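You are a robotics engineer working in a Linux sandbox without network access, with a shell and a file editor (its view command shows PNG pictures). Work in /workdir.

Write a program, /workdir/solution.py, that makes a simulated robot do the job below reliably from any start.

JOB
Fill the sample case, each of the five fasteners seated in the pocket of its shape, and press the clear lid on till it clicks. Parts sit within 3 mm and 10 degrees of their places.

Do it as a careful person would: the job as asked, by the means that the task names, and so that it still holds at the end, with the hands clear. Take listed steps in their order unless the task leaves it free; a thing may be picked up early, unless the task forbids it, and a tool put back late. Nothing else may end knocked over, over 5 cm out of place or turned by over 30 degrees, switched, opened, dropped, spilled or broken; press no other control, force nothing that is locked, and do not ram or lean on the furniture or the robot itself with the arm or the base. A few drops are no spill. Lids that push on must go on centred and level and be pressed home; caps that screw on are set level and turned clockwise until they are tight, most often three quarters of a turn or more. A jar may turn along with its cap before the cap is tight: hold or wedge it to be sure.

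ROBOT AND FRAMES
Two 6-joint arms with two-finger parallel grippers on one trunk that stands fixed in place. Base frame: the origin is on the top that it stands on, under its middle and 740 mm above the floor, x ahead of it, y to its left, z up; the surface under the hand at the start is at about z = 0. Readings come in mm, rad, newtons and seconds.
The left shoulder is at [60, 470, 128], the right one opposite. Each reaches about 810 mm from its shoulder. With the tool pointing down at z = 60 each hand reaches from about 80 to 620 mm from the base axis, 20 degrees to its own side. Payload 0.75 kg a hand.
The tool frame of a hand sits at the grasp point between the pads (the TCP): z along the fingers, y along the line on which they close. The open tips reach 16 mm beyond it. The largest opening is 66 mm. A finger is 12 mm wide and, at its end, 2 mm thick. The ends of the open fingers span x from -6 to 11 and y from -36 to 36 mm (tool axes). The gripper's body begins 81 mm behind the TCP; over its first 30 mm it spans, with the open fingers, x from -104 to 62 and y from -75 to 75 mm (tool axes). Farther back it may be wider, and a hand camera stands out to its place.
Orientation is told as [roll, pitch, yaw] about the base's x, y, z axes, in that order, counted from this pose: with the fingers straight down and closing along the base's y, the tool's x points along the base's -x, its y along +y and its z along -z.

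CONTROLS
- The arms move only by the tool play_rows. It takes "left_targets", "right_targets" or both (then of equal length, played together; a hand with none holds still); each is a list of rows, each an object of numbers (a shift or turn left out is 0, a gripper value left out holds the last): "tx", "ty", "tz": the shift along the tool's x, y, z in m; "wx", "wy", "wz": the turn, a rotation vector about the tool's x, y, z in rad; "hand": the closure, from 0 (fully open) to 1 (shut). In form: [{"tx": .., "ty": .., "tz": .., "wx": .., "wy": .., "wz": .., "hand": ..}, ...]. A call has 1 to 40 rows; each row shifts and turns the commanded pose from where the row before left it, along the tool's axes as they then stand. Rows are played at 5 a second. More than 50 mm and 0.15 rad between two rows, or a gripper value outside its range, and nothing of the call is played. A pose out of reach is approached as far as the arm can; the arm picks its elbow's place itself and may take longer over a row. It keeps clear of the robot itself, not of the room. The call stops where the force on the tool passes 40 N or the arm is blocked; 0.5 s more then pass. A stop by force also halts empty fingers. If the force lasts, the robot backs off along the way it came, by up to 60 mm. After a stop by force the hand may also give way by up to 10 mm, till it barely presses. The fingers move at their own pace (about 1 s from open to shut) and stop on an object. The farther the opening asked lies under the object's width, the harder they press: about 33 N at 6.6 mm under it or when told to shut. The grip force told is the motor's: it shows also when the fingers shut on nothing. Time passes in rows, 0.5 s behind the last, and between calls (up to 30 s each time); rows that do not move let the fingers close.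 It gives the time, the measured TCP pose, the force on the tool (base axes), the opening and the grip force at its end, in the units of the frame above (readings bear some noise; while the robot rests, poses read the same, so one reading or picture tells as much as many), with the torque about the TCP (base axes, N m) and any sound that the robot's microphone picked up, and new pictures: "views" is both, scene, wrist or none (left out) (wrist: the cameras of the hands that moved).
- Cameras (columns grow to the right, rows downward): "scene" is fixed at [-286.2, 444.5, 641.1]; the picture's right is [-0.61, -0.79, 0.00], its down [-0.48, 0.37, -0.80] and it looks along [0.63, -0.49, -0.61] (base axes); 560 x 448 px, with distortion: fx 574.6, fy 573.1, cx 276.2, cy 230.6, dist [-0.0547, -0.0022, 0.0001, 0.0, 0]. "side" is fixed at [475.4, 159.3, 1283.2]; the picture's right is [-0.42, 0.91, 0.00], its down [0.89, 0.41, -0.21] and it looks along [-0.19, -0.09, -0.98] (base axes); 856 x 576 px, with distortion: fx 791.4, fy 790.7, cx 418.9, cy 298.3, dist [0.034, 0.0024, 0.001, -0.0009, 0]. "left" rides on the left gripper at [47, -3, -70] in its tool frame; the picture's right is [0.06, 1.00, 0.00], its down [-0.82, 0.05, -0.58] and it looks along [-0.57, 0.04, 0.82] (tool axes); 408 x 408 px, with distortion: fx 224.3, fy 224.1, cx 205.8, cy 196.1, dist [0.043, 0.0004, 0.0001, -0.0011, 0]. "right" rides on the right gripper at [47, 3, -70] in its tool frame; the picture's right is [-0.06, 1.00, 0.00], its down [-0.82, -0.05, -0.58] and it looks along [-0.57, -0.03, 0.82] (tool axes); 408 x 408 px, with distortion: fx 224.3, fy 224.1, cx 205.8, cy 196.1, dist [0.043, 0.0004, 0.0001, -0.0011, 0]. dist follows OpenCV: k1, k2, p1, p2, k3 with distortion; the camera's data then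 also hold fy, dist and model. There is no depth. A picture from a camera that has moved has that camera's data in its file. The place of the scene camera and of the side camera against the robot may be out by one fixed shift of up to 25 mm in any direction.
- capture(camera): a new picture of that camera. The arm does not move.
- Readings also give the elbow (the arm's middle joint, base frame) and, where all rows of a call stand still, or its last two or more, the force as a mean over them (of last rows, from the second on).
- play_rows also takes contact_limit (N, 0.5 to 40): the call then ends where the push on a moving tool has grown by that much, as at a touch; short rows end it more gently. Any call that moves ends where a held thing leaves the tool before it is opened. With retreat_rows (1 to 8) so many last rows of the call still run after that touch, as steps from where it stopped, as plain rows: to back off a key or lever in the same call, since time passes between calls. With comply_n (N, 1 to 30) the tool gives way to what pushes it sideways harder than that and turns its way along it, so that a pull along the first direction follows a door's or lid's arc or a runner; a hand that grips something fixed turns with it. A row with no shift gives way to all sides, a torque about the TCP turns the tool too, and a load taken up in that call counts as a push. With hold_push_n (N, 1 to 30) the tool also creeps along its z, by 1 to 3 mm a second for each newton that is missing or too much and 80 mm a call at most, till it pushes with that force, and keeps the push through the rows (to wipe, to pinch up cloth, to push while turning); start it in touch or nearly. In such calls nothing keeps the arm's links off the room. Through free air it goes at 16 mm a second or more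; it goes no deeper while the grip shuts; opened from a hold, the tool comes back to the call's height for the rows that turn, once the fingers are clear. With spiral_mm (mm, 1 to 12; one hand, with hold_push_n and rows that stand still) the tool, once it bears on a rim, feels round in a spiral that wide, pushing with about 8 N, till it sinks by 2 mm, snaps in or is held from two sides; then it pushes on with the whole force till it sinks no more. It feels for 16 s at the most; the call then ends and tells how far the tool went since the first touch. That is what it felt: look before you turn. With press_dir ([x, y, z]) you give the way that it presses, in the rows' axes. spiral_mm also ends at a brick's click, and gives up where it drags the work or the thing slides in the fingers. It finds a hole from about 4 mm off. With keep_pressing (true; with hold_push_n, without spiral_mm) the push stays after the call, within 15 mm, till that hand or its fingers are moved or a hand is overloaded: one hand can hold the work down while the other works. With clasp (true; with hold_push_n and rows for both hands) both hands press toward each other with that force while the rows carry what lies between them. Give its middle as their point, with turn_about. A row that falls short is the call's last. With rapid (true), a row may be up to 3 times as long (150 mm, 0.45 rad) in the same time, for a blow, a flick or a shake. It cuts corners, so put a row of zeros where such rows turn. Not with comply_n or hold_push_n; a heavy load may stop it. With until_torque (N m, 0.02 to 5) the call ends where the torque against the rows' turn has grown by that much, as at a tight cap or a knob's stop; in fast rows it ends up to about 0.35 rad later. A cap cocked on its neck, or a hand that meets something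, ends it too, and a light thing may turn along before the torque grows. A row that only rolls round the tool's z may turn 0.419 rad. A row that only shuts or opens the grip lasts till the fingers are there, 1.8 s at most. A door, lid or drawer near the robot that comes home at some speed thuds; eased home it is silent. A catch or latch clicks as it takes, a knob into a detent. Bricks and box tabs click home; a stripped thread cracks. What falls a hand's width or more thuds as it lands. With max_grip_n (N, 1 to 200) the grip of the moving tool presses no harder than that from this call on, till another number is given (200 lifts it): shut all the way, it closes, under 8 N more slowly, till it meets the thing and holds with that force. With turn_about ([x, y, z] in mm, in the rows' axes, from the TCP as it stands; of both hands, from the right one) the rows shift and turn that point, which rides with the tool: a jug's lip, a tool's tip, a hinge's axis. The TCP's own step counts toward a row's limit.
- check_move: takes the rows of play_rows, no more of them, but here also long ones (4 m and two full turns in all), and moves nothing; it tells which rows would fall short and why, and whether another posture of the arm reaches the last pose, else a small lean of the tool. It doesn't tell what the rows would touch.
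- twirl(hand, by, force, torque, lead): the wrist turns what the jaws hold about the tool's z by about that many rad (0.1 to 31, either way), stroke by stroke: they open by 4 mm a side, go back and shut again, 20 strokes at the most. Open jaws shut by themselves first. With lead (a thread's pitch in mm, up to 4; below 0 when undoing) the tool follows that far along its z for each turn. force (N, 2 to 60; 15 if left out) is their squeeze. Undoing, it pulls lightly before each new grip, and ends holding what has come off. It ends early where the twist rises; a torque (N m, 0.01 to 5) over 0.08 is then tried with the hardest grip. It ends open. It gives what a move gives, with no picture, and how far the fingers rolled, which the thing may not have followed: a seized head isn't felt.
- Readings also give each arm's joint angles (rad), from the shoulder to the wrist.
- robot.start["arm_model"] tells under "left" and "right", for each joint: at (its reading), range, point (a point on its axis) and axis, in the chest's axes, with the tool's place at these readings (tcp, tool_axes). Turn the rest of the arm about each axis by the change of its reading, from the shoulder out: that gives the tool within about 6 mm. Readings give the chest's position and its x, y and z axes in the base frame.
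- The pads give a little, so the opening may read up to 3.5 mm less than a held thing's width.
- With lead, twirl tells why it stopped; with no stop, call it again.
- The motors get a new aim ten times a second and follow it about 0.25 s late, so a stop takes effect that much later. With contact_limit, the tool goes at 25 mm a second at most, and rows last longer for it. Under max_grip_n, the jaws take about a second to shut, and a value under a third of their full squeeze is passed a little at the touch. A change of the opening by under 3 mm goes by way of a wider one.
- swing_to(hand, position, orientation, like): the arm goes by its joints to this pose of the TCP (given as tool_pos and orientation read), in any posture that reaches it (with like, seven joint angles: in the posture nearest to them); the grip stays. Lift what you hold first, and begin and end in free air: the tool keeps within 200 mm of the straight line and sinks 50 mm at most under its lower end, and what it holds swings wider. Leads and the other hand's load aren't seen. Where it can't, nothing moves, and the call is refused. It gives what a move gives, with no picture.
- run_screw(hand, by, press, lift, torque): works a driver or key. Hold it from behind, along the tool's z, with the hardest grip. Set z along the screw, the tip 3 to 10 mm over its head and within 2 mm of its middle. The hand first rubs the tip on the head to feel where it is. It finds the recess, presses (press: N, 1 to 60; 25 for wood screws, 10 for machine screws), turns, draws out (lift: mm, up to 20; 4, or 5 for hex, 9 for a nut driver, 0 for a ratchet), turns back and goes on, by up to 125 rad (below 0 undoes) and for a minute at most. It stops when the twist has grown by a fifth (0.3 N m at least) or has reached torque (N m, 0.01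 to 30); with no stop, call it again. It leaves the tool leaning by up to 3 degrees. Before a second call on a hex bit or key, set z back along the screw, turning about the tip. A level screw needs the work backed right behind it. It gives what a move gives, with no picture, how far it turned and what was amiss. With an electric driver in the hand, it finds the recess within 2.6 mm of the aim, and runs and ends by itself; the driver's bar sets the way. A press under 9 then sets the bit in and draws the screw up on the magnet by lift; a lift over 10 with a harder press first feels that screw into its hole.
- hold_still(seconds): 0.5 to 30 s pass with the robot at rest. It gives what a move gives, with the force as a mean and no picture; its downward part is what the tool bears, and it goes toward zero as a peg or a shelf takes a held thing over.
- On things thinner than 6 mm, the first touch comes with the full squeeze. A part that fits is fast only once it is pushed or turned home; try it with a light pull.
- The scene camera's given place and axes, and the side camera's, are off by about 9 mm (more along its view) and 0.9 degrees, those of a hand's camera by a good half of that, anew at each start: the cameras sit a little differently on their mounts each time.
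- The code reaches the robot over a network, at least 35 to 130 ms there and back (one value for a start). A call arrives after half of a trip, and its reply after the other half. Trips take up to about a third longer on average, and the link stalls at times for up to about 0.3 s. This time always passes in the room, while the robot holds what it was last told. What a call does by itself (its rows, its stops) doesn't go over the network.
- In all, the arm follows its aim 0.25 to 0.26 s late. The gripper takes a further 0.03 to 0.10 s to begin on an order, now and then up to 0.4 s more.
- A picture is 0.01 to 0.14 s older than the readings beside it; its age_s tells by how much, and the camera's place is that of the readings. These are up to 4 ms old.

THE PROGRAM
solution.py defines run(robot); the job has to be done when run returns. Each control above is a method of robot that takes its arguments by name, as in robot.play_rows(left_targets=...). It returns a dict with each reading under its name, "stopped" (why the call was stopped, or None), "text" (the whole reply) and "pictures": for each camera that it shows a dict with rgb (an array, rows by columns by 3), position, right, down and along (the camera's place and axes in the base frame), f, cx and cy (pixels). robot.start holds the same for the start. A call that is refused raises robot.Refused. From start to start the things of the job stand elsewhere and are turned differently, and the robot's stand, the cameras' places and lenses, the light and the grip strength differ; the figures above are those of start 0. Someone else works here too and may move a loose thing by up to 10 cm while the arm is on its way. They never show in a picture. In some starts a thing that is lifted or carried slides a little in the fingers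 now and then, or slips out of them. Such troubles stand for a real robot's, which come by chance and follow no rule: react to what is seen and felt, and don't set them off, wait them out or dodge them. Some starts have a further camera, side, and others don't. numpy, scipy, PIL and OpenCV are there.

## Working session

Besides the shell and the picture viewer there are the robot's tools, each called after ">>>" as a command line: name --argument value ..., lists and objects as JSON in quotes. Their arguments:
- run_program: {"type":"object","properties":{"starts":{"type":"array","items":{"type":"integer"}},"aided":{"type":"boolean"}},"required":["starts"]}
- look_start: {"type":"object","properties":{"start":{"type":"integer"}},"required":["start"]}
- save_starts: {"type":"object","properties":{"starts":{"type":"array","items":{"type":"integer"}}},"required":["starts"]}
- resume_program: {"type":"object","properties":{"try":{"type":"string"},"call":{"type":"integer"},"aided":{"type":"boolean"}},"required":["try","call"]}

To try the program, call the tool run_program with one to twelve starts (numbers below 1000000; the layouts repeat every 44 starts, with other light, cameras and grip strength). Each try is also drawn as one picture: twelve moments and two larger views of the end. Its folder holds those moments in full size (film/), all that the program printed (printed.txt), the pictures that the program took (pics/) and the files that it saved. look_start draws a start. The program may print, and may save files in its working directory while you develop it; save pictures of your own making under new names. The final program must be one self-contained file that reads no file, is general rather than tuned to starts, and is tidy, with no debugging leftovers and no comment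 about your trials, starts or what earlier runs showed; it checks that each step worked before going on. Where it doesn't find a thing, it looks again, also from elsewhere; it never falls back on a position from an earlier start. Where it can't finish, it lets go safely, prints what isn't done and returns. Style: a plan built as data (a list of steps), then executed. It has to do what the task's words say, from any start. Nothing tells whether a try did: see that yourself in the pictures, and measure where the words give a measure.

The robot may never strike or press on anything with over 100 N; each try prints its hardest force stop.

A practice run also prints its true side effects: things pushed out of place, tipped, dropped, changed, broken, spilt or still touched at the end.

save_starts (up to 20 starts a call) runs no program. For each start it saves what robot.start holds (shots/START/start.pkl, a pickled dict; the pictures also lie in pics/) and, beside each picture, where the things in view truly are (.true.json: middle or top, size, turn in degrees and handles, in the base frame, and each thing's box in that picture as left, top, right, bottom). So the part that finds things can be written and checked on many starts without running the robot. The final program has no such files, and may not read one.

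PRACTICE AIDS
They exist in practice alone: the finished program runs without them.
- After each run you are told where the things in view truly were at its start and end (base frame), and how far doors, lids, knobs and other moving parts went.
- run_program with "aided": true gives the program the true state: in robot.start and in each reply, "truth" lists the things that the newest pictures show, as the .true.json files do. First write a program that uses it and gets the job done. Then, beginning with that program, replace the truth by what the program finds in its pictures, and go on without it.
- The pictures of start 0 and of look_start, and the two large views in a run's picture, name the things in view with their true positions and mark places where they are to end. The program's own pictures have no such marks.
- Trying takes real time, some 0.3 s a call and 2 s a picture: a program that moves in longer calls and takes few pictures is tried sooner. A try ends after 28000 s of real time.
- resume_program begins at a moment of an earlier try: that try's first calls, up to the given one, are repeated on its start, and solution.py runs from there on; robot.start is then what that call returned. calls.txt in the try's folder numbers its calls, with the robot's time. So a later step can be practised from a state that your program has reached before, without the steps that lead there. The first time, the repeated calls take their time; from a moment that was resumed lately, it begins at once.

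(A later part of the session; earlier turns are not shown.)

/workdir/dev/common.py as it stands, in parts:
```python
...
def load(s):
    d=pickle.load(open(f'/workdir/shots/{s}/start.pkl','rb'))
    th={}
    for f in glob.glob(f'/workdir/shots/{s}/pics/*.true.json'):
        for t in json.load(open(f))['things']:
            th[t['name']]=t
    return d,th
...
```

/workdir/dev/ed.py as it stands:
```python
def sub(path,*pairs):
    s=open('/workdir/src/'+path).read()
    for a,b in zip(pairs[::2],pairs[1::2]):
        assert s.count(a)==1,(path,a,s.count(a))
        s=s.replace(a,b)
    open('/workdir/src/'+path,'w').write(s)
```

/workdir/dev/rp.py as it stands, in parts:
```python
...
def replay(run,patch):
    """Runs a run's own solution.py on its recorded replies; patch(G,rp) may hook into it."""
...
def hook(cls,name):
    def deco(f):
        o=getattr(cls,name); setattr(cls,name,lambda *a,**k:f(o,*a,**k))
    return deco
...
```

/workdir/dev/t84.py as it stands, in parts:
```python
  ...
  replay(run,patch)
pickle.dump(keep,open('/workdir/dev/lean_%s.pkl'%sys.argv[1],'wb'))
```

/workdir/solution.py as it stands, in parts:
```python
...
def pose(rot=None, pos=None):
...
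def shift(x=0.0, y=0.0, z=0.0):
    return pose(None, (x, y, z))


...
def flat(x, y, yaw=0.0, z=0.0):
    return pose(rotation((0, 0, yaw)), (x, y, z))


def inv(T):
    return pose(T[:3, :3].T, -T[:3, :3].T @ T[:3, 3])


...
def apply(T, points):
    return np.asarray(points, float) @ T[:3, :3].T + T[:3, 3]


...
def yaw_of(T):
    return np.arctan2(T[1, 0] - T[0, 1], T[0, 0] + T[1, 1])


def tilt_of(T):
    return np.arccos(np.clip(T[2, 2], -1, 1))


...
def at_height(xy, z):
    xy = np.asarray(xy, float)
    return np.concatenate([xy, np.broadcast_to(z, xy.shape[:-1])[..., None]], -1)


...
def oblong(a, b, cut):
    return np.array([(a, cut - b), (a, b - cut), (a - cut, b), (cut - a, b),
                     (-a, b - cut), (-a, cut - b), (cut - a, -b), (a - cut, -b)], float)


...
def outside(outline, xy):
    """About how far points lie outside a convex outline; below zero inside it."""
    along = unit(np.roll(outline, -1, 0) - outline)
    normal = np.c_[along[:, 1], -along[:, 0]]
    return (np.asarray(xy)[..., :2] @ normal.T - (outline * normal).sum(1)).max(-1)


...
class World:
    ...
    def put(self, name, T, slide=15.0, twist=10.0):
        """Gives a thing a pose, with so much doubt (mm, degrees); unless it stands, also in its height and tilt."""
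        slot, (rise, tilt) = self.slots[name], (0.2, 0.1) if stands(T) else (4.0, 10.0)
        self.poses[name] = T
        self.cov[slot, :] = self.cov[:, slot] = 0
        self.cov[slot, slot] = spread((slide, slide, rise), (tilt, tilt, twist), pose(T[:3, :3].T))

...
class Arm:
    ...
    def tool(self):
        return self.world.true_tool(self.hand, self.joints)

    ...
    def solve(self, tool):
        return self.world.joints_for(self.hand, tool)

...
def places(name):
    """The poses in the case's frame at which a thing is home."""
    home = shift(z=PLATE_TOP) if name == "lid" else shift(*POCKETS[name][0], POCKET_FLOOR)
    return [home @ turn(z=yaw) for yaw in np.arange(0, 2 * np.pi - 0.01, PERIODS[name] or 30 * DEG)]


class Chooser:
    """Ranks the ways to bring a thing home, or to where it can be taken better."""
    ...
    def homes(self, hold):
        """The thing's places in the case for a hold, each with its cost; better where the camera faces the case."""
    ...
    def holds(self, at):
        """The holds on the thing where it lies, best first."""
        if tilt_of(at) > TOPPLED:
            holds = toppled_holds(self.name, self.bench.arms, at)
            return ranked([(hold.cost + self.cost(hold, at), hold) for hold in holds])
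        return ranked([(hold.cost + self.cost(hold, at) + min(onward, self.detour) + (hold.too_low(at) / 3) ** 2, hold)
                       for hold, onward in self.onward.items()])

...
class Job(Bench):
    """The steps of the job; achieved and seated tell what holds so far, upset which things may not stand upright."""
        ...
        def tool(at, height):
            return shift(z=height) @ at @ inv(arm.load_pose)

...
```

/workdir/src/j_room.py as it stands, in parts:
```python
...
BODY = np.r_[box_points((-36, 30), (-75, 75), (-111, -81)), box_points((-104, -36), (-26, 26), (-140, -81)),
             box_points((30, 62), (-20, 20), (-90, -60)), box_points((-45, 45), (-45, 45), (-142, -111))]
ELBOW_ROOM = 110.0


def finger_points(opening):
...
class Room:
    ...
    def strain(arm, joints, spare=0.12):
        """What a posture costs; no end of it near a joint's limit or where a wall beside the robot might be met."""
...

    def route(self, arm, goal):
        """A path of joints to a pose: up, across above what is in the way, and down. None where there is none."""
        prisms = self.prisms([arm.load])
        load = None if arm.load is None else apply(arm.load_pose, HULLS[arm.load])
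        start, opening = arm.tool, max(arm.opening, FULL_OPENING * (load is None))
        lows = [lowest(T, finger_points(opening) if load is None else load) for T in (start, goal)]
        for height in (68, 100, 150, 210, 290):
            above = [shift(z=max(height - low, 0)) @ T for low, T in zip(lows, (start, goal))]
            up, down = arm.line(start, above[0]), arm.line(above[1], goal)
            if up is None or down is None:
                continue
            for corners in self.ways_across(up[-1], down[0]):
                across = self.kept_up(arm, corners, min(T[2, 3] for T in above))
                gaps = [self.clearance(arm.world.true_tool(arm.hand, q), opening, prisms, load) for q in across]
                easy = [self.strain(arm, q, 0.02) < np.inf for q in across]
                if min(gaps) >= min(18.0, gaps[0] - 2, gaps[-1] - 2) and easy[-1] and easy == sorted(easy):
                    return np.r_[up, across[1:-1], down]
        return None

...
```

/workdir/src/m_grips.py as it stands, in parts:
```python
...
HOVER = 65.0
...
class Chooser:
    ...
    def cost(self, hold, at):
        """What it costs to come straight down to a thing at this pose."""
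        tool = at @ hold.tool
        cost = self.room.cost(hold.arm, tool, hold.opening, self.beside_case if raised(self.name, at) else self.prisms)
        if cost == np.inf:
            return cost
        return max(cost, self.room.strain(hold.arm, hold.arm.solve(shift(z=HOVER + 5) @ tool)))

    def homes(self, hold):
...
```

View /workdir/view/wrist250.png

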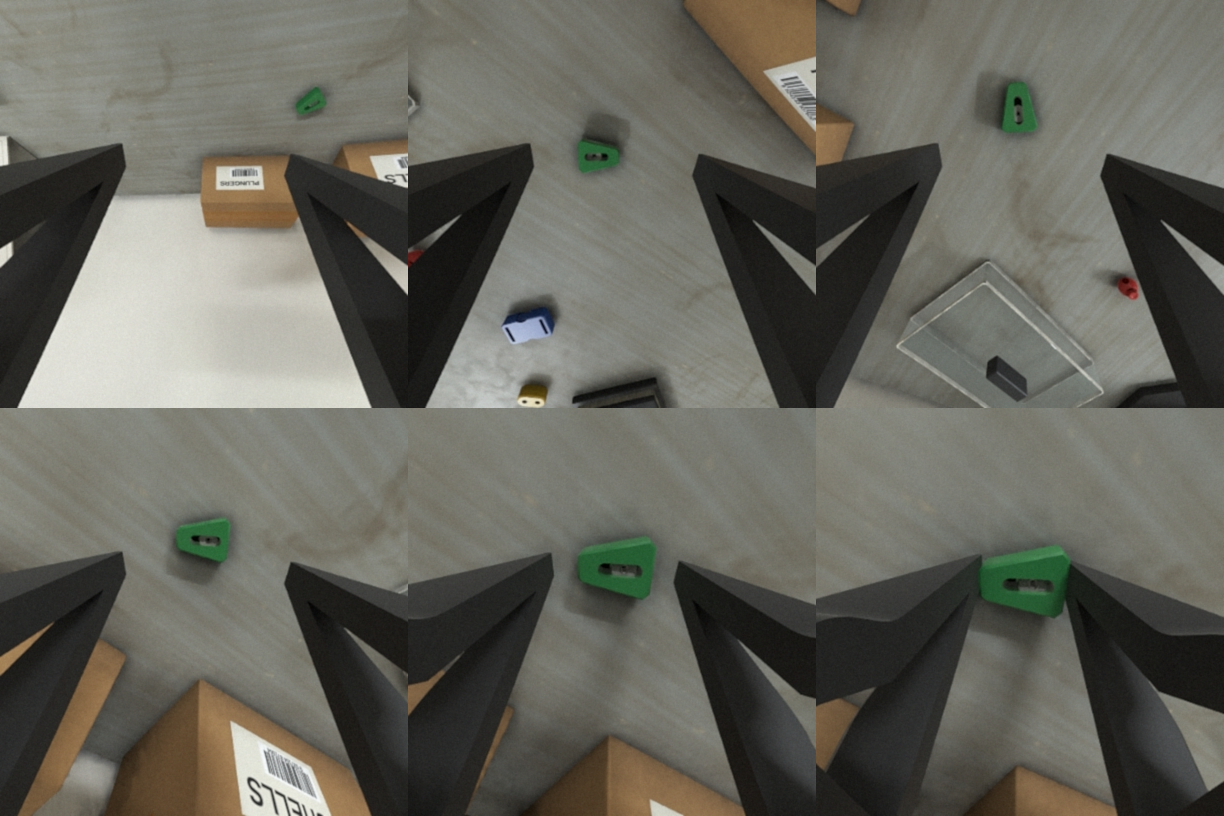

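```bash
cd /workdir && cat > /tmp/near2.py <<'EOF'
import sys,json,glob,numpy as np
sys.path.insert(0,'/workdir')
import solution as S
def cam(f):
    d=json.load(open(f)); A=np.array([d['right'],d['down'],d['along']]).T
    return S.pose(A,d['position'])
mount=S.inv(S.pose(np.array([[0.06,1,0],[-0.82,0.05,-0.58],[-0.57,0.04,0.82]]).T,(47,-3,-70)))
out=S.apply(S.flat(645,420,-88*S.DEG),S.at_height(S.oblong(110,70,0.1),0))[:,:2]
print(out.round()[::2])
def dense(*sp): return np.stack(np.meshgrid(*(np.linspace(a,b,2+int((b-a)/4)) for a,b in sp)),-1).reshape(-1,3)
D=np.r_[dense((-36, 30), (-75, 75), (-111, -81)), dense((-104, -36), (-26, 26), (-140, -81)),dense((30, 62), (-20, 20), (-90, -60)), dense((-45, 45), (-45, 45), (-142, -111))]
for run,ns in (('056_start250',('146','148','156')),('053_start162',('135','137','145'))):
  for n in ns:
    T=cam(f'runs/{run}/pics/{n}_left.json')@mount
    for nm,B in (('model',S.BODY),('dense',D)):
        P=S.apply(T,B); g=np.maximum(S.outside(out,P),P[:,2]-120); i=g.argmin()
        print(run,n,nm,'gap %.1f'%g[i],B[i].round(),P[i].round(),'lean %.0f'%(S.tilt_of(T@S.pose(S.DOWN))/S.DEG),T[:3,0].round(2))
    print('  corner top in tool',S.apply(S.inv(T),[*out[np.argmin(out.sum(1))],120]).round())
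EOF
python3 /tmp/near2.py; grep -n "BODY" src/*.py; ls dev/rp.py; cat dev/rp.py | head -60; cat dev/devlib.py
```

```text
[[579. 308.]
 [719. 313.]
 [711. 532.]
 [571. 527.]]
056_start250 146 model gap 35.2 [-104.  -26.  -81.] [594. 277. 155.] lean 4 [-0.81 -0.58  0.11]
056_start250 146 dense gap 35.2 [-104.  -26.  -81.] [594. 277. 155.] lean 4 [-0.81 -0.58  0.11]
  corner top in tool [-114.    7.  -47.]
056_start250 148 model gap 14.2 [-104.   26. -110.] [565. 314. 134.] lean 4 [-0.81 -0.58  0.11]
056_start250 148 dense gap 8.3 [-104.   15. -105.] [571. 305. 128.] lean 4 [-0.81 -0.58  0.11]
  corner top in tool [-114.   12.  -99.]
056_start250 156 model gap 12.6 [-104.   26. -110.] [566. 309. 119.] lean 4 [-0.82 -0.56  0.1 ]
056_start250 156 dense gap 8.5 [-104.   19. -120.] [571. 303. 128.] lean 4 [-0.82 -0.56  0.1 ]
  corner top in tool [-115.   18. -115.]
053_start162 135 model gap 35.5 [-104.  -26.  -81.] [593. 274. 155.] lean 4 [-0.8  -0.59  0.1 ]
053_start162 135 dense gap 35.5 [-104.  -26.  -81.] [593. 274. 155.] lean 4 [-0.8  -0.59  0.1 ]
  corner top in tool [-117.    9.  -47.]
053_start162 137 model gap 14.4 [-104.    0. -110.] [579. 293. 134.] lean 4 [-0.81 -0.58  0.1 ]
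053_start162 137 dense gap 9.1 [-104.   11. -105.] [572. 302. 128.] lean 4 [-0.81 -0.58  0.1 ]
  corner top in tool [-115.   11.  -99.]
053_start162 145 model gap 14.1 [-104.   26. -110.] [565. 309. 118.] lean 4 [-0.82 -0.56  0.1 ]
053_start162 145 dense gap 9.1 [-104.   19. -120.] [570. 304. 128.] lean 4 [-0.82 -0.56  0.1 ]
  corner top in tool [-116.   17. -116.]
src/j_room.py:4:BODY = np.r_[box_points((-36, 30), (-75, 75), (-111, -81)), box_points((-104, -36), (-26, 26), (-140, -81)),
src/j_room.py:38:        body = apply(tool, BODY)
src/j_room.py:55:        outward = np.abs(np.r_[upper_arm, apply(tool, BODY)][:, 1]).max() - abs(chain.shoulder[1])
dev/rp.py
from rec import *
def replay(run,patch):
    """Runs a run's own solution.py on its recorded replies; patch(G,rp) may hook into it."""
    R=rec(run); rp=Replay(R,False)
    G={'__name__':'x'}; exec(compile(open(f'/workdir/runs/{run}/solution.py').read(),'sol','exec'),G)
    G['print']=lambda *a,**k:None
    patch(G,rp); os.chdir('/tmp')
    try: G['_run'](rp)
    except EOFError as e: print(run,e)
    return R
def hook(cls,name):
    def deco(f):
        o=getattr(cls,name); setattr(cls,name,lambda *a,**k:f(o,*a,**k))
    return deco
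def truth_at(R,i):
    out={}
    for r in [R['start']]+[r for n,k,r in R['log'][:i] if isinstance(r,dict)]:
        for t in r.get('truth') or []:
            if t['name'] in TN: out[TN[t['name']]]=t
    return out
import pickle, time
class Rec:
    """Records every call and reply (pictures without pixels) for offline replay."""
    def __init__(s,robot):
        s.robot=robot; s.start=robot.start; s.Refused=robot.Refused; s.log=[]; s.notes=[]; s.last=robot.start; s.truth={}
        s.note_truth(robot.start)
    def note_truth(s,r):
        for t in r.get('truth') or []: s.truth[t['name']]=t
    def __getattr__(s,name):
        def call(**kw):
            try: r=getattr(s.robot,name)(**kw)
            except s.Refused as e:
                s.log.append((name,kw,str(e))); raise
            s.log.append((name,kw,dict(r))); s.note_truth(r)
            if 'time' in r: s.last=r
            return r
        return call
    def save(s):
        pickle.dump(dict(start=dict(s.start),log=s.log,notes=s.notes),open('rec.pkl','wb'))
TN={'sample case':'case','two-hole stopper':'two-hole','ball stopper':'ball','wheel stopper':'wheel','strap buckle':'buckle','cube stopper':'cube','case lid':'lid'}
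def vs_truth(rec,poses):
    out=[]
    for k,t in rec.truth.items():
        n=TN.get(k)
        if n:
            if n not in poses: out.append(n+':none'); continue
            T=poses[n]; out.append('%s:(%.0f,%.0f,%.0f°)'%(n,T[0,3]-t['centre'][0],T[1,3]-t['centre'][1],wrap(yaw_of(T)-t['yaw']*DEG,PERIODS[n] or .01)/DEG))
    return ' '.join(sorted(out))
```

```bash
cd /workdir && ls -d runs/*start30 runs/*start74 runs/*start118 2>/dev/null; ls runs/*start30/rec.pkl runs/*start118/rec.pkl 2>/dev/null; cat dev/ed.py; cat > /tmp/choice.py <<'EOF'
import sys,json,glob,pickle,numpy as np
from multiprocessing import Pool
sys.path.insert(0,'/workdir')
import solution as S
TN={'sample case':'case','two-hole stopper':'two-hole','ball stopper':'ball','wheel stopper':'wheel','strap buckle':'buckle','cube stopper':'cube','case lid':'lid'}
def dense(*sp): return np.stack(np.meshgrid(*(np.linspace(a,b,2+int((b-a)/6)) for a,b in sp)),-1).reshape(-1,3)
D=np.r_[dense((-36, 30), (-75, 75), (-111, -81)), dense((-104, -36), (-26, 26), (-140, -81)),dense((30, 62), (-20, 20), (-90, -60)), dense((-45, 45), (-45, 45), (-142, -111))]
class R: pass
old=S.Chooser.cost
def new(self,hold,at):
    c=old(self,hold,at)
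    if c==np.inf: return c
    gap=self.room.gap(S.apply(at@hold.tool,S.BODY),self.room.furniture)
    return c+(2.5*max(1-gap/35,0))**2
def one(n):
    r=R(); r.start=pickle.load(open(f'/workdir/shots/{n}/start.pkl','rb'))
    J=S.Job(r); th={}; off=None
    for f in glob.glob(f'/workdir/shots/{n}/pics/*.true.json'):
        for t in json.load(open(f))['things']:
            if t['name'] in TN: th[TN[t['name']]]=t
            if t['name']=='scrap tray': off=np.array(t['centre'][:2])-(335,-280)
            if t['name']=='stock carton': off=np.array(t['centre'][:2])-((645,420) if t['size'][0]>200 else (655,150))
    if len(th)<7 or off is None: return [f'{n} incomplete {sorted(th)} {off}']
    for k,t in th.items(): J.world.put(k,S.flat(*t['centre'][:2],t['yaw']*S.DEG))
    def box(x,y,yaw,a,b): return S.apply(S.flat(x+off[0],y+off[1],yaw*S.DEG),S.at_height(S.oblong(a,b,1.0),0))[:,:2]
    true=[(box(645,420,-88,110,70),120.),(box(655,150,-93,90,60),100.)]
    J.room.furniture=[(o,125.) for o,_ in true]+[(o+off+(335,-280),t) for o,t in S.TRAY_GROUP]
    out=[]
    for name in [*S.PARTS,'lid']:
        res=[]
        for f in (old,new):
            S.Chooser.cost=f
            C=S.Chooser(J,name); hs=C.holds(J.poses[name])
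            if not hs: res.append('none'); continue
            c,h=hs[0]; homes=C.homes(h)
            g=J.room.gap(S.apply(J.poses[name]@h.tool,D),true)
            gh=J.room.gap(S.apply(J.poses['case']@homes[0][1]@h.tool,D),true) if homes else np.nan
            res.append(f'{h.arm.hand[0]} lean {h.kind[1]/S.DEG:+.0f} yaw {S.yaw_of(h.tool@S.pose(S.DOWN))/S.DEG:+.0f} skew {h.skew/S.DEG:.0f} w{h.width:.0f} detour {int(C.onward[h]>C.detour)} gap {g:.0f}/{gh:.0f}')
            res.append(min(g,gh))
        if res[0]!=res[2] or res[1]<25: out.append(f'{n:2d} {name:8s} {res[0]}  ->  {res[2]}')
        if name!='lid':
            J.seated[name]=S.places(name)[0]; J.poses[name]=J.poses['case']@J.seated[name]
    return out
if __name__=='__main__':
    with Pool() as p:
        for o in p.imap(one,range(44)):
            for l in o: print(l,flush=True)
EOF
nproc; time timeout 500 python3 /tmp/choice.py
```

```text
runs/029_start30
runs/031_start30
runs/032_start30
runs/034_start30
runs/047_start118
runs/029_start30/rec.pkl
runs/031_start30/rec.pkl
runs/032_start30/rec.pkl
runs/034_start30/rec.pkl
runs/047_start118/rec.pkl
def sub(path,*pairs):
    s=open('/workdir/src/'+path).read()
    for a,b in zip(pairs[::2],pairs[1::2]):
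        assert s.count(a)==1,(path,a,s.count(a))
        s=s.replace(a,b)
    open('/workdir/src/'+path,'w').write(s)
2
 0 cube     l lean +0 yaw +180 skew 0 w19 detour 0 gap 10/163  ->  l lean -10 yaw +180 skew 0 w19 detour 0 gap 17/160
 0 ball     r lean +30 yaw +60 skew 0 w19 detour 0 gap 256/213  ->  r lean +30 yaw -90 skew 0 w19 detour 0 gap 243/213
 1 lid      l lean -20 yaw +0 skew 0 w14 detour 0 gap 20/333  ->  l lean -20 yaw +0 skew 0 w14 detour 0 gap 20/333
 3 lid      l lean +0 yaw +0 skew 0 w14 detour 0 gap 26/293  ->  l lean +0 yaw +180 skew 0 w14 detour 0 gap 28/246
 5 buckle   l lean +30 yaw -90 skew 0 w50 detour 0 gap 9/320  ->  r lean -30 yaw +180 skew 0 w32 detour 0 gap 64/244
 6 two-hole l lean +30 yaw +180 skew 0 w20 detour 0 gap 13/360  ->  l lean -30 yaw +0 skew 0 w20 detour 0 gap 20/243
 6 ball     l lean +38 yaw +30 skew 0 w19 detour 0 gap 10/320  ->  l lean +38 yaw +60 skew 0 w19 detour 0 gap 48/320
10 lid      l lean -20 yaw +180 skew 0 w14 detour 0 gap 35/215  ->  l lean -30 yaw +180 skew 0 w14 detour 0 gap 36/202
12 lid      l lean -20 yaw +180 skew 0 w14 detour 0 gap 22/221  ->  l lean -10 yaw +180 skew 0 w14 detour 0 gap 28/241
14 cube     l lean +20 yaw +90 skew 0 w19 detour 0 gap 6/200  ->  l lean +20 yaw +90 skew 0 w19 detour 0 gap 6/200
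17 two-hole r lean +30 yaw -90 skew 0 w36 detour 0 gap 224/359  ->  r lean +30 yaw +90 skew 0 w36 detour 0 gap 201/359
19 ball     l lean +30 yaw +150 skew 0 w19 detour 0 gap 13/342  ->  l lean +30 yaw +180 skew 0 w19 detour 0 gap 40/342
21 two-hole l lean +20 yaw +90 skew 0 w36 detour 0 gap 26/126  ->  l lean +30 yaw +90 skew 0 w36 detour 0 gap 36/130
21 cube     l lean +0 yaw +0 skew 0 w19 detour 0 gap 27/165  ->  l lean +0 yaw +90 skew 0 w19 detour 0 gap 45/165
23 two-hole l lean +0 yaw +0 skew 0 w20 detour 0 gap 10/259  ->  l lean -20 yaw +0 skew 0 w20 detour 0 gap 37/177
23 cube     l lean -20 yaw +0 skew 0 w19 detour 0 gap 28/300  ->  l lean -20 yaw +90 skew 0 w19 detour 0 gap 68/300
25 lid      l lean +0 yaw +0 skew 0 w14 detour 0 gap 35/374  ->  l lean +0 yaw +180 skew 0 w14 detour 0 gap 35/324
28 lid      l lean +0 yaw +180 skew 0 w14 detour 0 gap 15/195  ->  l lean +0 yaw +0 skew 0 w14 detour 0 gap 24/194
30 wheel    l lean +0 yaw +90 skew 0 w33 detour 0 gap 19/287  ->  l lean +10 yaw -90 skew 0 w33 detour 0 gap 35/273
31 cube     l lean -10 yaw +90 skew 0 w19 detour 0 gap 15/124  ->  l lean -10 yaw +90 skew 0 w19 detour 0 gap 15/124
32 ball     r lean +20 yaw +0 skew 0 w19 detour 0 gap 215/275  ->  r lean +20 yaw +180 skew 0 w19 detour 0 gap 209/275
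41 two-hole l lean +38 yaw +0 skew 0 w20 detour 0 gap 9/272  ->  r lean +38 yaw +90 skew 0 w36 detour 0 gap 46/272
real	2m1.443s
user	3m55.358s
sys	0m0.294s
```

```bash
cd /workdir && cat > /tmp/when.py <<'EOF'
import pickle,numpy as np,glob
for run in ('047_start118','034_start30','032_start30','031_start30','029_start30'):
    R=pickle.load(open(f'/workdir/runs/{run}/rec.pkl','rb')); last=None
    print(run,len(R['log']),'aided' if R['start'].get('truth') else 'unaided')
    for i,(n,k,r) in enumerate(R['log']):
        if not isinstance(r,dict) or 'left_tool_pos' not in r: continue
        for t in r.get('truth') or []:
            if t['name']=='stock carton' and t['size'][0]>200:
                s=(t['centre'],t['yaw'])
                if s!=last: print('  call',i,'carton',s,'tool',r['left_tool_pos'],r['left_orientation']); last=s
        p=r['left_tool_pos']
        if run=='047_start118' and p[0]>455 and p[2]<130: print('   ',i,n,p,r['left_orientation'],r['left_ft_force'],r['left_wrist_torque'],r['left_opening'])
EOF
python3 /tmp/when.py
```

```text
047_start118 599 aided
  call 0 carton ([645.0, 420.0, 60.0], -88.0) tool [342.0, 446.2, 321.5] [0.0, 0.009, -0.001]
    31 play_rows [489.7, 217.6, 121.7] [-0.019, 0.325, -2.578] [-3.5, 2.5, 0.1] [0.06, 0.18, 0.12] 66.0
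    32 play_rows [490.1, 217.2, 121.8] [-0.017, 0.326, -2.578] [-1.7, 1.8, 0.5] [0.07, 0.16, 0.07] 66.0
    109 play_rows [461.5, 258.5, 110.1] [-0.045, 0.211, 2.054] [8.0, -3.8, -0.7] [0.08, 0.16, -0.02] 65.8
    110 play_rows [461.3, 258.6, 110.1] [-0.045, 0.211, 2.054] [8.5, -3.6, -0.8] [0.14, 0.08, -0.05] 65.8
    112 play_rows [484.1, 233.7, 88.0] [0.033, 0.101, 0.636] [-9.1, 3.6, -1.3] [-0.14, -0.11, 0.06] 65.8
    113 play_rows [484.2, 233.6, 88.0] [0.033, 0.101, 0.633] [-8.3, 4.7, -0.9] [-0.11, -0.11, 0.05] 65.8
    114 play_rows [484.6, 229.4, 38.2] [0.031, 0.113, 0.618] [1.5, -0.5, 3.3] [0.17, 0.07, -0.01] 50.8
    115 play_rows [484.1, 228.8, 37.2] [0.031, 0.113, 0.618] [0.7, -0.2, 4.4] [0.29, -0.14, 0.01] 50.8
    116 play_rows [483.8, 227.8, 32.4] [0.035, 0.103, 0.614] [-1.3, -0.7, 3.1] [0.14, -0.06, 0.01] 50.8
  call 117 carton ([648.0, 422.0, 60.0], -87.0) tool [483.2, 226.4, 26.0] [0.035, 0.105, 0.597]
    117 play_rows [483.2, 226.4, 26.0] [0.035, 0.105, 0.597] [-0.3, -1.7, 7.2] [0.55, -0.4, -0.06] 50.8
  call 118 carton ([649.0, 423.0, 60.0], -86.0) tool [482.6, 226.6, 22.1] [0.037, 0.106, 0.595]
    118 play_rows [482.6, 226.6, 22.1] [0.037, 0.106, 0.595] [-2.3, 0.0, 4.4] [0.25, -0.12, -0.03] 50.8
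  call 119 carton ([650.0, 423.0, 60.0], -86.0) tool [481.9, 227.6, 19.3] [0.042, 0.112, 0.593]
    119 play_rows [481.9, 227.6, 19.3] [0.042, 0.112, 0.593] [-2.2, -1.3, 4.5] [0.42, -0.24, -0.05] 50.8
    120 play_rows [481.9, 227.1, 17.0] [0.035, 0.117, 0.607] [5.3, -5.1, -1.9] [0.35, -0.14, -0.18] 50.8
    121 play_rows [481.8, 227.3, 17.0] [0.03, 0.117, 0.613] [9.5, -7.3, -0.7] [0.29, 0.06, -0.16] 32.8
    122 play_rows [481.7, 227.4, 17.0] [0.03, 0.117, 0.613] [7.9, -7.1, 0.7] [0.3, 0.03, -0.17] 32.8
  call 123 carton ([650.0, 424.0, 60.0], -86.0) tool [481.6, 227.5, 17.1] [0.03, 0.117, 0.613]
    123 play_rows [481.6, 227.5, 17.1] [0.03, 0.117, 0.613] [5.1, -5.0, -0.2] [0.21, -0.03, -0.17] 32.8
    125 play_rows [476.0, 241.1, 74.8] [-0.014, 0.1, 1.55] [9.7, -5.8, -1.0] [0.11, 0.11, -0.03] 32.8
    126 play_rows [476.5, 241.6, 75.2] [-0.014, 0.099, 1.552] [9.9, -5.0, -0.8] [0.16, 0.16, -0.02] 32.8
    127 play_rows [476.1, 241.5, 34.8] [-0.033, 0.126, 1.552] [0.5, 0.1, 3.3] [0.11, 0.14, -0.03] 32.8
    128 play_rows [476.0, 241.6, 28.1] [-0.033, 0.126, 1.553] [0.4, 1.0, 1.8] [0.15, 0.18, -0.06] 32.8
    129 play_rows [475.7, 241.9, 22.0] [-0.032, 0.126, 1.55] [-0.6, 0.0, 2.4] [0.02, 0.13, 0.01] 32.8
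    130 play_rows [475.7, 241.7, 18.2] [-0.035, 0.126, 1.549] [0.9, 0.3, 2.6] [0.08, 0.24, -0.05] 32.8
    131 play_rows [475.8, 241.5, 17.3] [-0.035, 0.126, 1.549] [-0.1, -0.3, 5.9] [0.1, 0.23, -0.01] 32.8
    132 play_rows [475.9, 241.4, 17.2] [-0.035, 0.126, 1.549] [-1.6, 0.6, 7.2] [0.2, 0.28, -0.02] 32.8
    133 play_rows [476.3, 241.0, 17.1] [-0.038, 0.127, 1.55] [1.6, -0.7, 10.2] [0.17, 0.33, -0.01] 32.8
    134 play_rows [476.2, 241.2, 16.9] [-0.038, 0.127, 1.55] [-1.3, 0.8, 4.4] [-0.03, -0.13, 0.04] 32.8
    135 play_rows [475.7, 241.5, 16.9] [-0.035, 0.127, 1.55] [0.2, 0.1, 2.5] [-0.07, -0.16, 0.03] 32.8
    136 play_rows [475.2, 241.3, 17.1] [-0.031, 0.126, 1.55] [-1.5, 0.4, 1.1] [-0.04, -0.14, 0.04] 32.8
    137 play_rows [474.1, 241.9, 17.0] [-0.026, 0.124, 1.55] [-3.1, 1.6, 0.8] [-0.13, -0.19, 0.07] 32.8
    138 play_rows [473.6, 242.2, 17.1] [-0.024, 0.122, 1.55] [-2.7, 0.9, 0.1] [-0.15, -0.16, 0.04] 32.8
    139 play_rows [473.2, 242.5, 17.3] [-0.021, 0.122, 1.548] [-0.3, 0.4, -0.7] [-0.11, -0.14, 0.03] 32.8
    140 play_rows [473.1, 242.5, 17.4] [-0.021, 0.122, 1.548] [0.4, -0.3, -1.2] [-0.02, -0.01, -0.02] 50.8
    141 play_rows [473.1, 242.4, 17.5] [-0.021, 0.122, 1.548] [0.9, -0.3, -1.4] [0.0, -0.01, -0.04] 50.8
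    142 play_rows [472.5, 243.8, 55.1] [-0.009, 0.11, 1.557] [0.6, -0.6, -5.0] [-0.1, -0.13, 0.06] 50.8
    144 play_rows [474.4, 276.4, 109.2] [-0.021, 0.187, 1.573] [9.2, -2.5, -1.1] [-0.02, -0.19, 0.0] 65.8
    145 play_rows [473.6, 275.9, 109.0] [-0.018, 0.19, 1.573] [7.7, -3.1, -1.1] [0.0, -0.17, 0.0] 65.8
    147 play_rows [470.5, 248.3, 87.6] [-0.026, 0.114, 1.567] [-6.8, 3.4, -0.3] [-0.06, 0.09, -0.02] 65.8
    148 play_rows [471.2, 248.4, 87.8] [-0.028, 0.114, 1.567] [-5.3, 2.5, -0.7] [-0.09, 0.0, 0.02] 65.8
    149 play_rows [472.9, 247.1, 37.3] [-0.023, 0.114, 1.555] [1.8, -0.4, 2.7] [0.12, 0.12, -0.03] 50.8
    150 play_rows [473.0, 247.2, 37.0] [-0.023, 0.115, 1.555] [1.1, -0.7, 2.8] [0.13, 0.13, -0.05] 50.8
    151 play_rows [473.0, 247.1, 28.0] [-0.023, 0.113, 1.557] [0.6, -1.4, 2.9] [0.19, 0.14, -0.06] 50.8
    152 play_rows [473.3, 247.0, 24.4] [-0.023, 0.113, 1.557] [0.8, -1.4, 4.4] [0.16, 0.16, -0.03] 50.8
    153 play_rows [472.7, 247.2, 20.9] [-0.021, 0.113, 1.558] [0.5, -0.9, 2.8] [0.14, 0.16, -0.05] 50.8
    154 play_rows [473.1, 247.0, 20.4] [-0.024, 0.115, 1.559] [3.7, -0.7, 6.8] [0.1, 0.25, -0.02] 32.8
    155 play_rows [473.2, 246.9, 20.5] [-0.026, 0.115, 1.558] [3.9, -2.0, 6.5] [0.16, 0.26, -0.07] 32.8
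    156 play_rows [473.2, 246.8, 20.5] [-0.026, 0.115, 1.558] [3.2, -1.0, 5.3] [0.1, 0.26, -0.08] 32.8
034_start30 461 aided
  call 4 carton ([645.0, 420.0, 60.0], -88.0) tool [354.2, 243.5, 287.5] [0.008, -0.256, 0.028]
032_start30 352 aided
  call 4 carton ([645.0, 420.0, 60.0], -88.0) tool [353.2, 243.7, 287.8] [0.004, -0.256, 0.028]
031_start30 381 aided
  call 4 carton ([645.0, 420.0, 60.0], -88.0) tool [353.1, 243.5, 287.7] [0.002, -0.259, 0.03]
029_start30 553 aided
  call 13 carton ([645.0, 420.0, 60.0], -88.0) tool [326.5, 493.5, 190.3] [-0.042, 0.225, 2.609]
  call 108 carton ([646.0, 420.0, 60.0], -88.0) tool [480.3, 228.0, 33.3] [0.047, 0.124, 0.612]
  call 110 carton ([646.0, 421.0, 60.0], -88.0) tool [481.9, 234.9, 67.0] [0.064, 0.126, 0.628]
  call 120 carton ([647.0, 420.0, 60.0], -87.0) tool [484.0, 228.0, 31.5] [0.028, 0.105, 0.628]
  call 121 carton ([648.0, 421.0, 60.0], -87.0) tool [483.2, 225.3, 25.8] [0.025, 0.105, 0.613]
  call 122 carton ([649.0, 422.0, 60.0], -86.0) tool [481.1, 226.2, 17.7] [0.031, 0.11, 0.606]
```

```bash
cd /workdir && grep -n "pick wheel" runs/047_start118/exp.txt runs/029_start30/exp.txt; cat > /tmp/rp1.py <<'EOF'
import sys; sys.path.insert(0,'/workdir/dev')
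from rp import *
import numpy as np
def patch(G,rp):
    @hook(G['Job'],'grasp')
    def _(o,J,name,hold):
        if name=='wheel':
            tool=J.poses[name]@hold.tool
            print('lean',hold.kind[1]/G['DEG'],'tool',tool[:3,3].round(1),tool[:3,0].round(2))
            print('gap',J.room.gap(G['apply'](tool,G['BODY']),J.room.furniture))
            for out,top in J.room.furniture:
                if top==125: print(out.tolist(), 'corner outside by', G['outside'](out,np.array([579.,308.])))
            raise EOFError('done')
        o(J,name,hold)
replay('047_start118',patch)
EOF
cd dev && timeout 300 python3 /tmp/rp1.py
```

```text
runs/047_start118/exp.txt:19:112   pick wheel left (478,223,0,-54°) lean 10 r 486 t=158
runs/047_start118/exp.txt:23:147   pick wheel left (472,236,0,1°) lean 10 r 474 t=204
runs/029_start30/exp.txt:22:95   pick wheel left (478,220,0,-54°) lean 10 r 487 t=109
runs/029_start30/exp.txt:26:116   pick wheel left (478,221,0,-54°) lean 10 r 486 t=131
runs/029_start30/exp.txt:50:263   pick wheel left (274,33,0,-29°) lean 10 r 487 t=299
lean -10.0 tool [482.8 226.3  22.7] [-0.8  -0.58  0.17]
gap 17.15181248213497
[[680.0, 290.0], [720.0, 330.0], [840.0, 500.0], [850.0, 520.0], [860.0, 600.0], [860.0, 610.0], [850.0, 620.0], [710.0, 620.0], [690.0, 610.0], [640.0, 580.0], [610.0, 560.0], [560.0, 510.0], [560.0, 500.0], [570.0, 370.0], [600.0, 300.0], [610.0, 290.0]] corner outside by 16.150691241745903
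[[890.0, 0.0], [890.0, 250.0], [650.0, 260.0], [640.0, 260.0], [620.0, 250.0], [600.0, 230.0], [580.0, 170.0], [580.0, 60.0], [600.0, 40.0], [690.0, 20.0], [810.0, 0.0]] corner outside by 70.21253449349345
047_start118 done
```

```bash
cd /workdir && cat > dev/ed1.py <<'EOF'
from ed import sub
sub('j_room.py',
"ELBOW_ROOM = 110.0\n","ELBOW_ROOM = 110.0\nBERTH = 35.0\n",
'''    def route(self, arm, goal):
''','''    def nearness(self, tool):
        """What it costs to bring the gripper near the furniture, whose corners are known only roughly."""
        gap = self.gap(apply(tool, BODY), self.furniture) if self.furniture else np.inf
        return (2.5 * max(1 - gap / BERTH, 0)) ** 2

    def route(self, arm, goal):
''')
sub('m_grips.py',
"        return max(cost, self.room.strain(hold.arm, hold.arm.solve(shift(z=HOVER + 5) @ tool)))\n",
"        above = self.room.strain(hold.arm, hold.arm.solve(shift(z=HOVER + 5) @ tool))\n        return max(cost, above) + self.room.nearness(tool)\n")
EOF
(cd dev && python3 ed1.py) && cat src/[a-y]_*.py > solution.py && diff bak/solution_053.py solution.py; python3 -c "import solution" && awk 'length>120' solution.py | wc -l; python3 -c "print([n+44*8 for n in (30,0,3,5,6,12,19,21,23,28,41,14)])"
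```

```text
998a999
> BERTH = 35.0
1060a1062,1066
>     def nearness(self, tool):
>         """What it costs to bring the gripper near the furniture, whose corners are known only roughly."""
>         gap = self.gap(apply(tool, BODY), self.furniture) if self.furniture else np.inf
>         return (2.5 * max(1 - gap / BERTH, 0)) ** 2
> 
1601c1607,1608
<         return max(cost, self.room.strain(hold.arm, hold.arm.solve(shift(z=HOVER + 5) @ tool)))
---
>         above = self.room.strain(hold.arm, hold.arm.solve(shift(z=HOVER + 5) @ tool))
>         return max(cost, above) + self.room.nearness(tool)
0
[382, 352, 355, 357, 358, 364, 371, 373, 375, 380, 393, 366]
```

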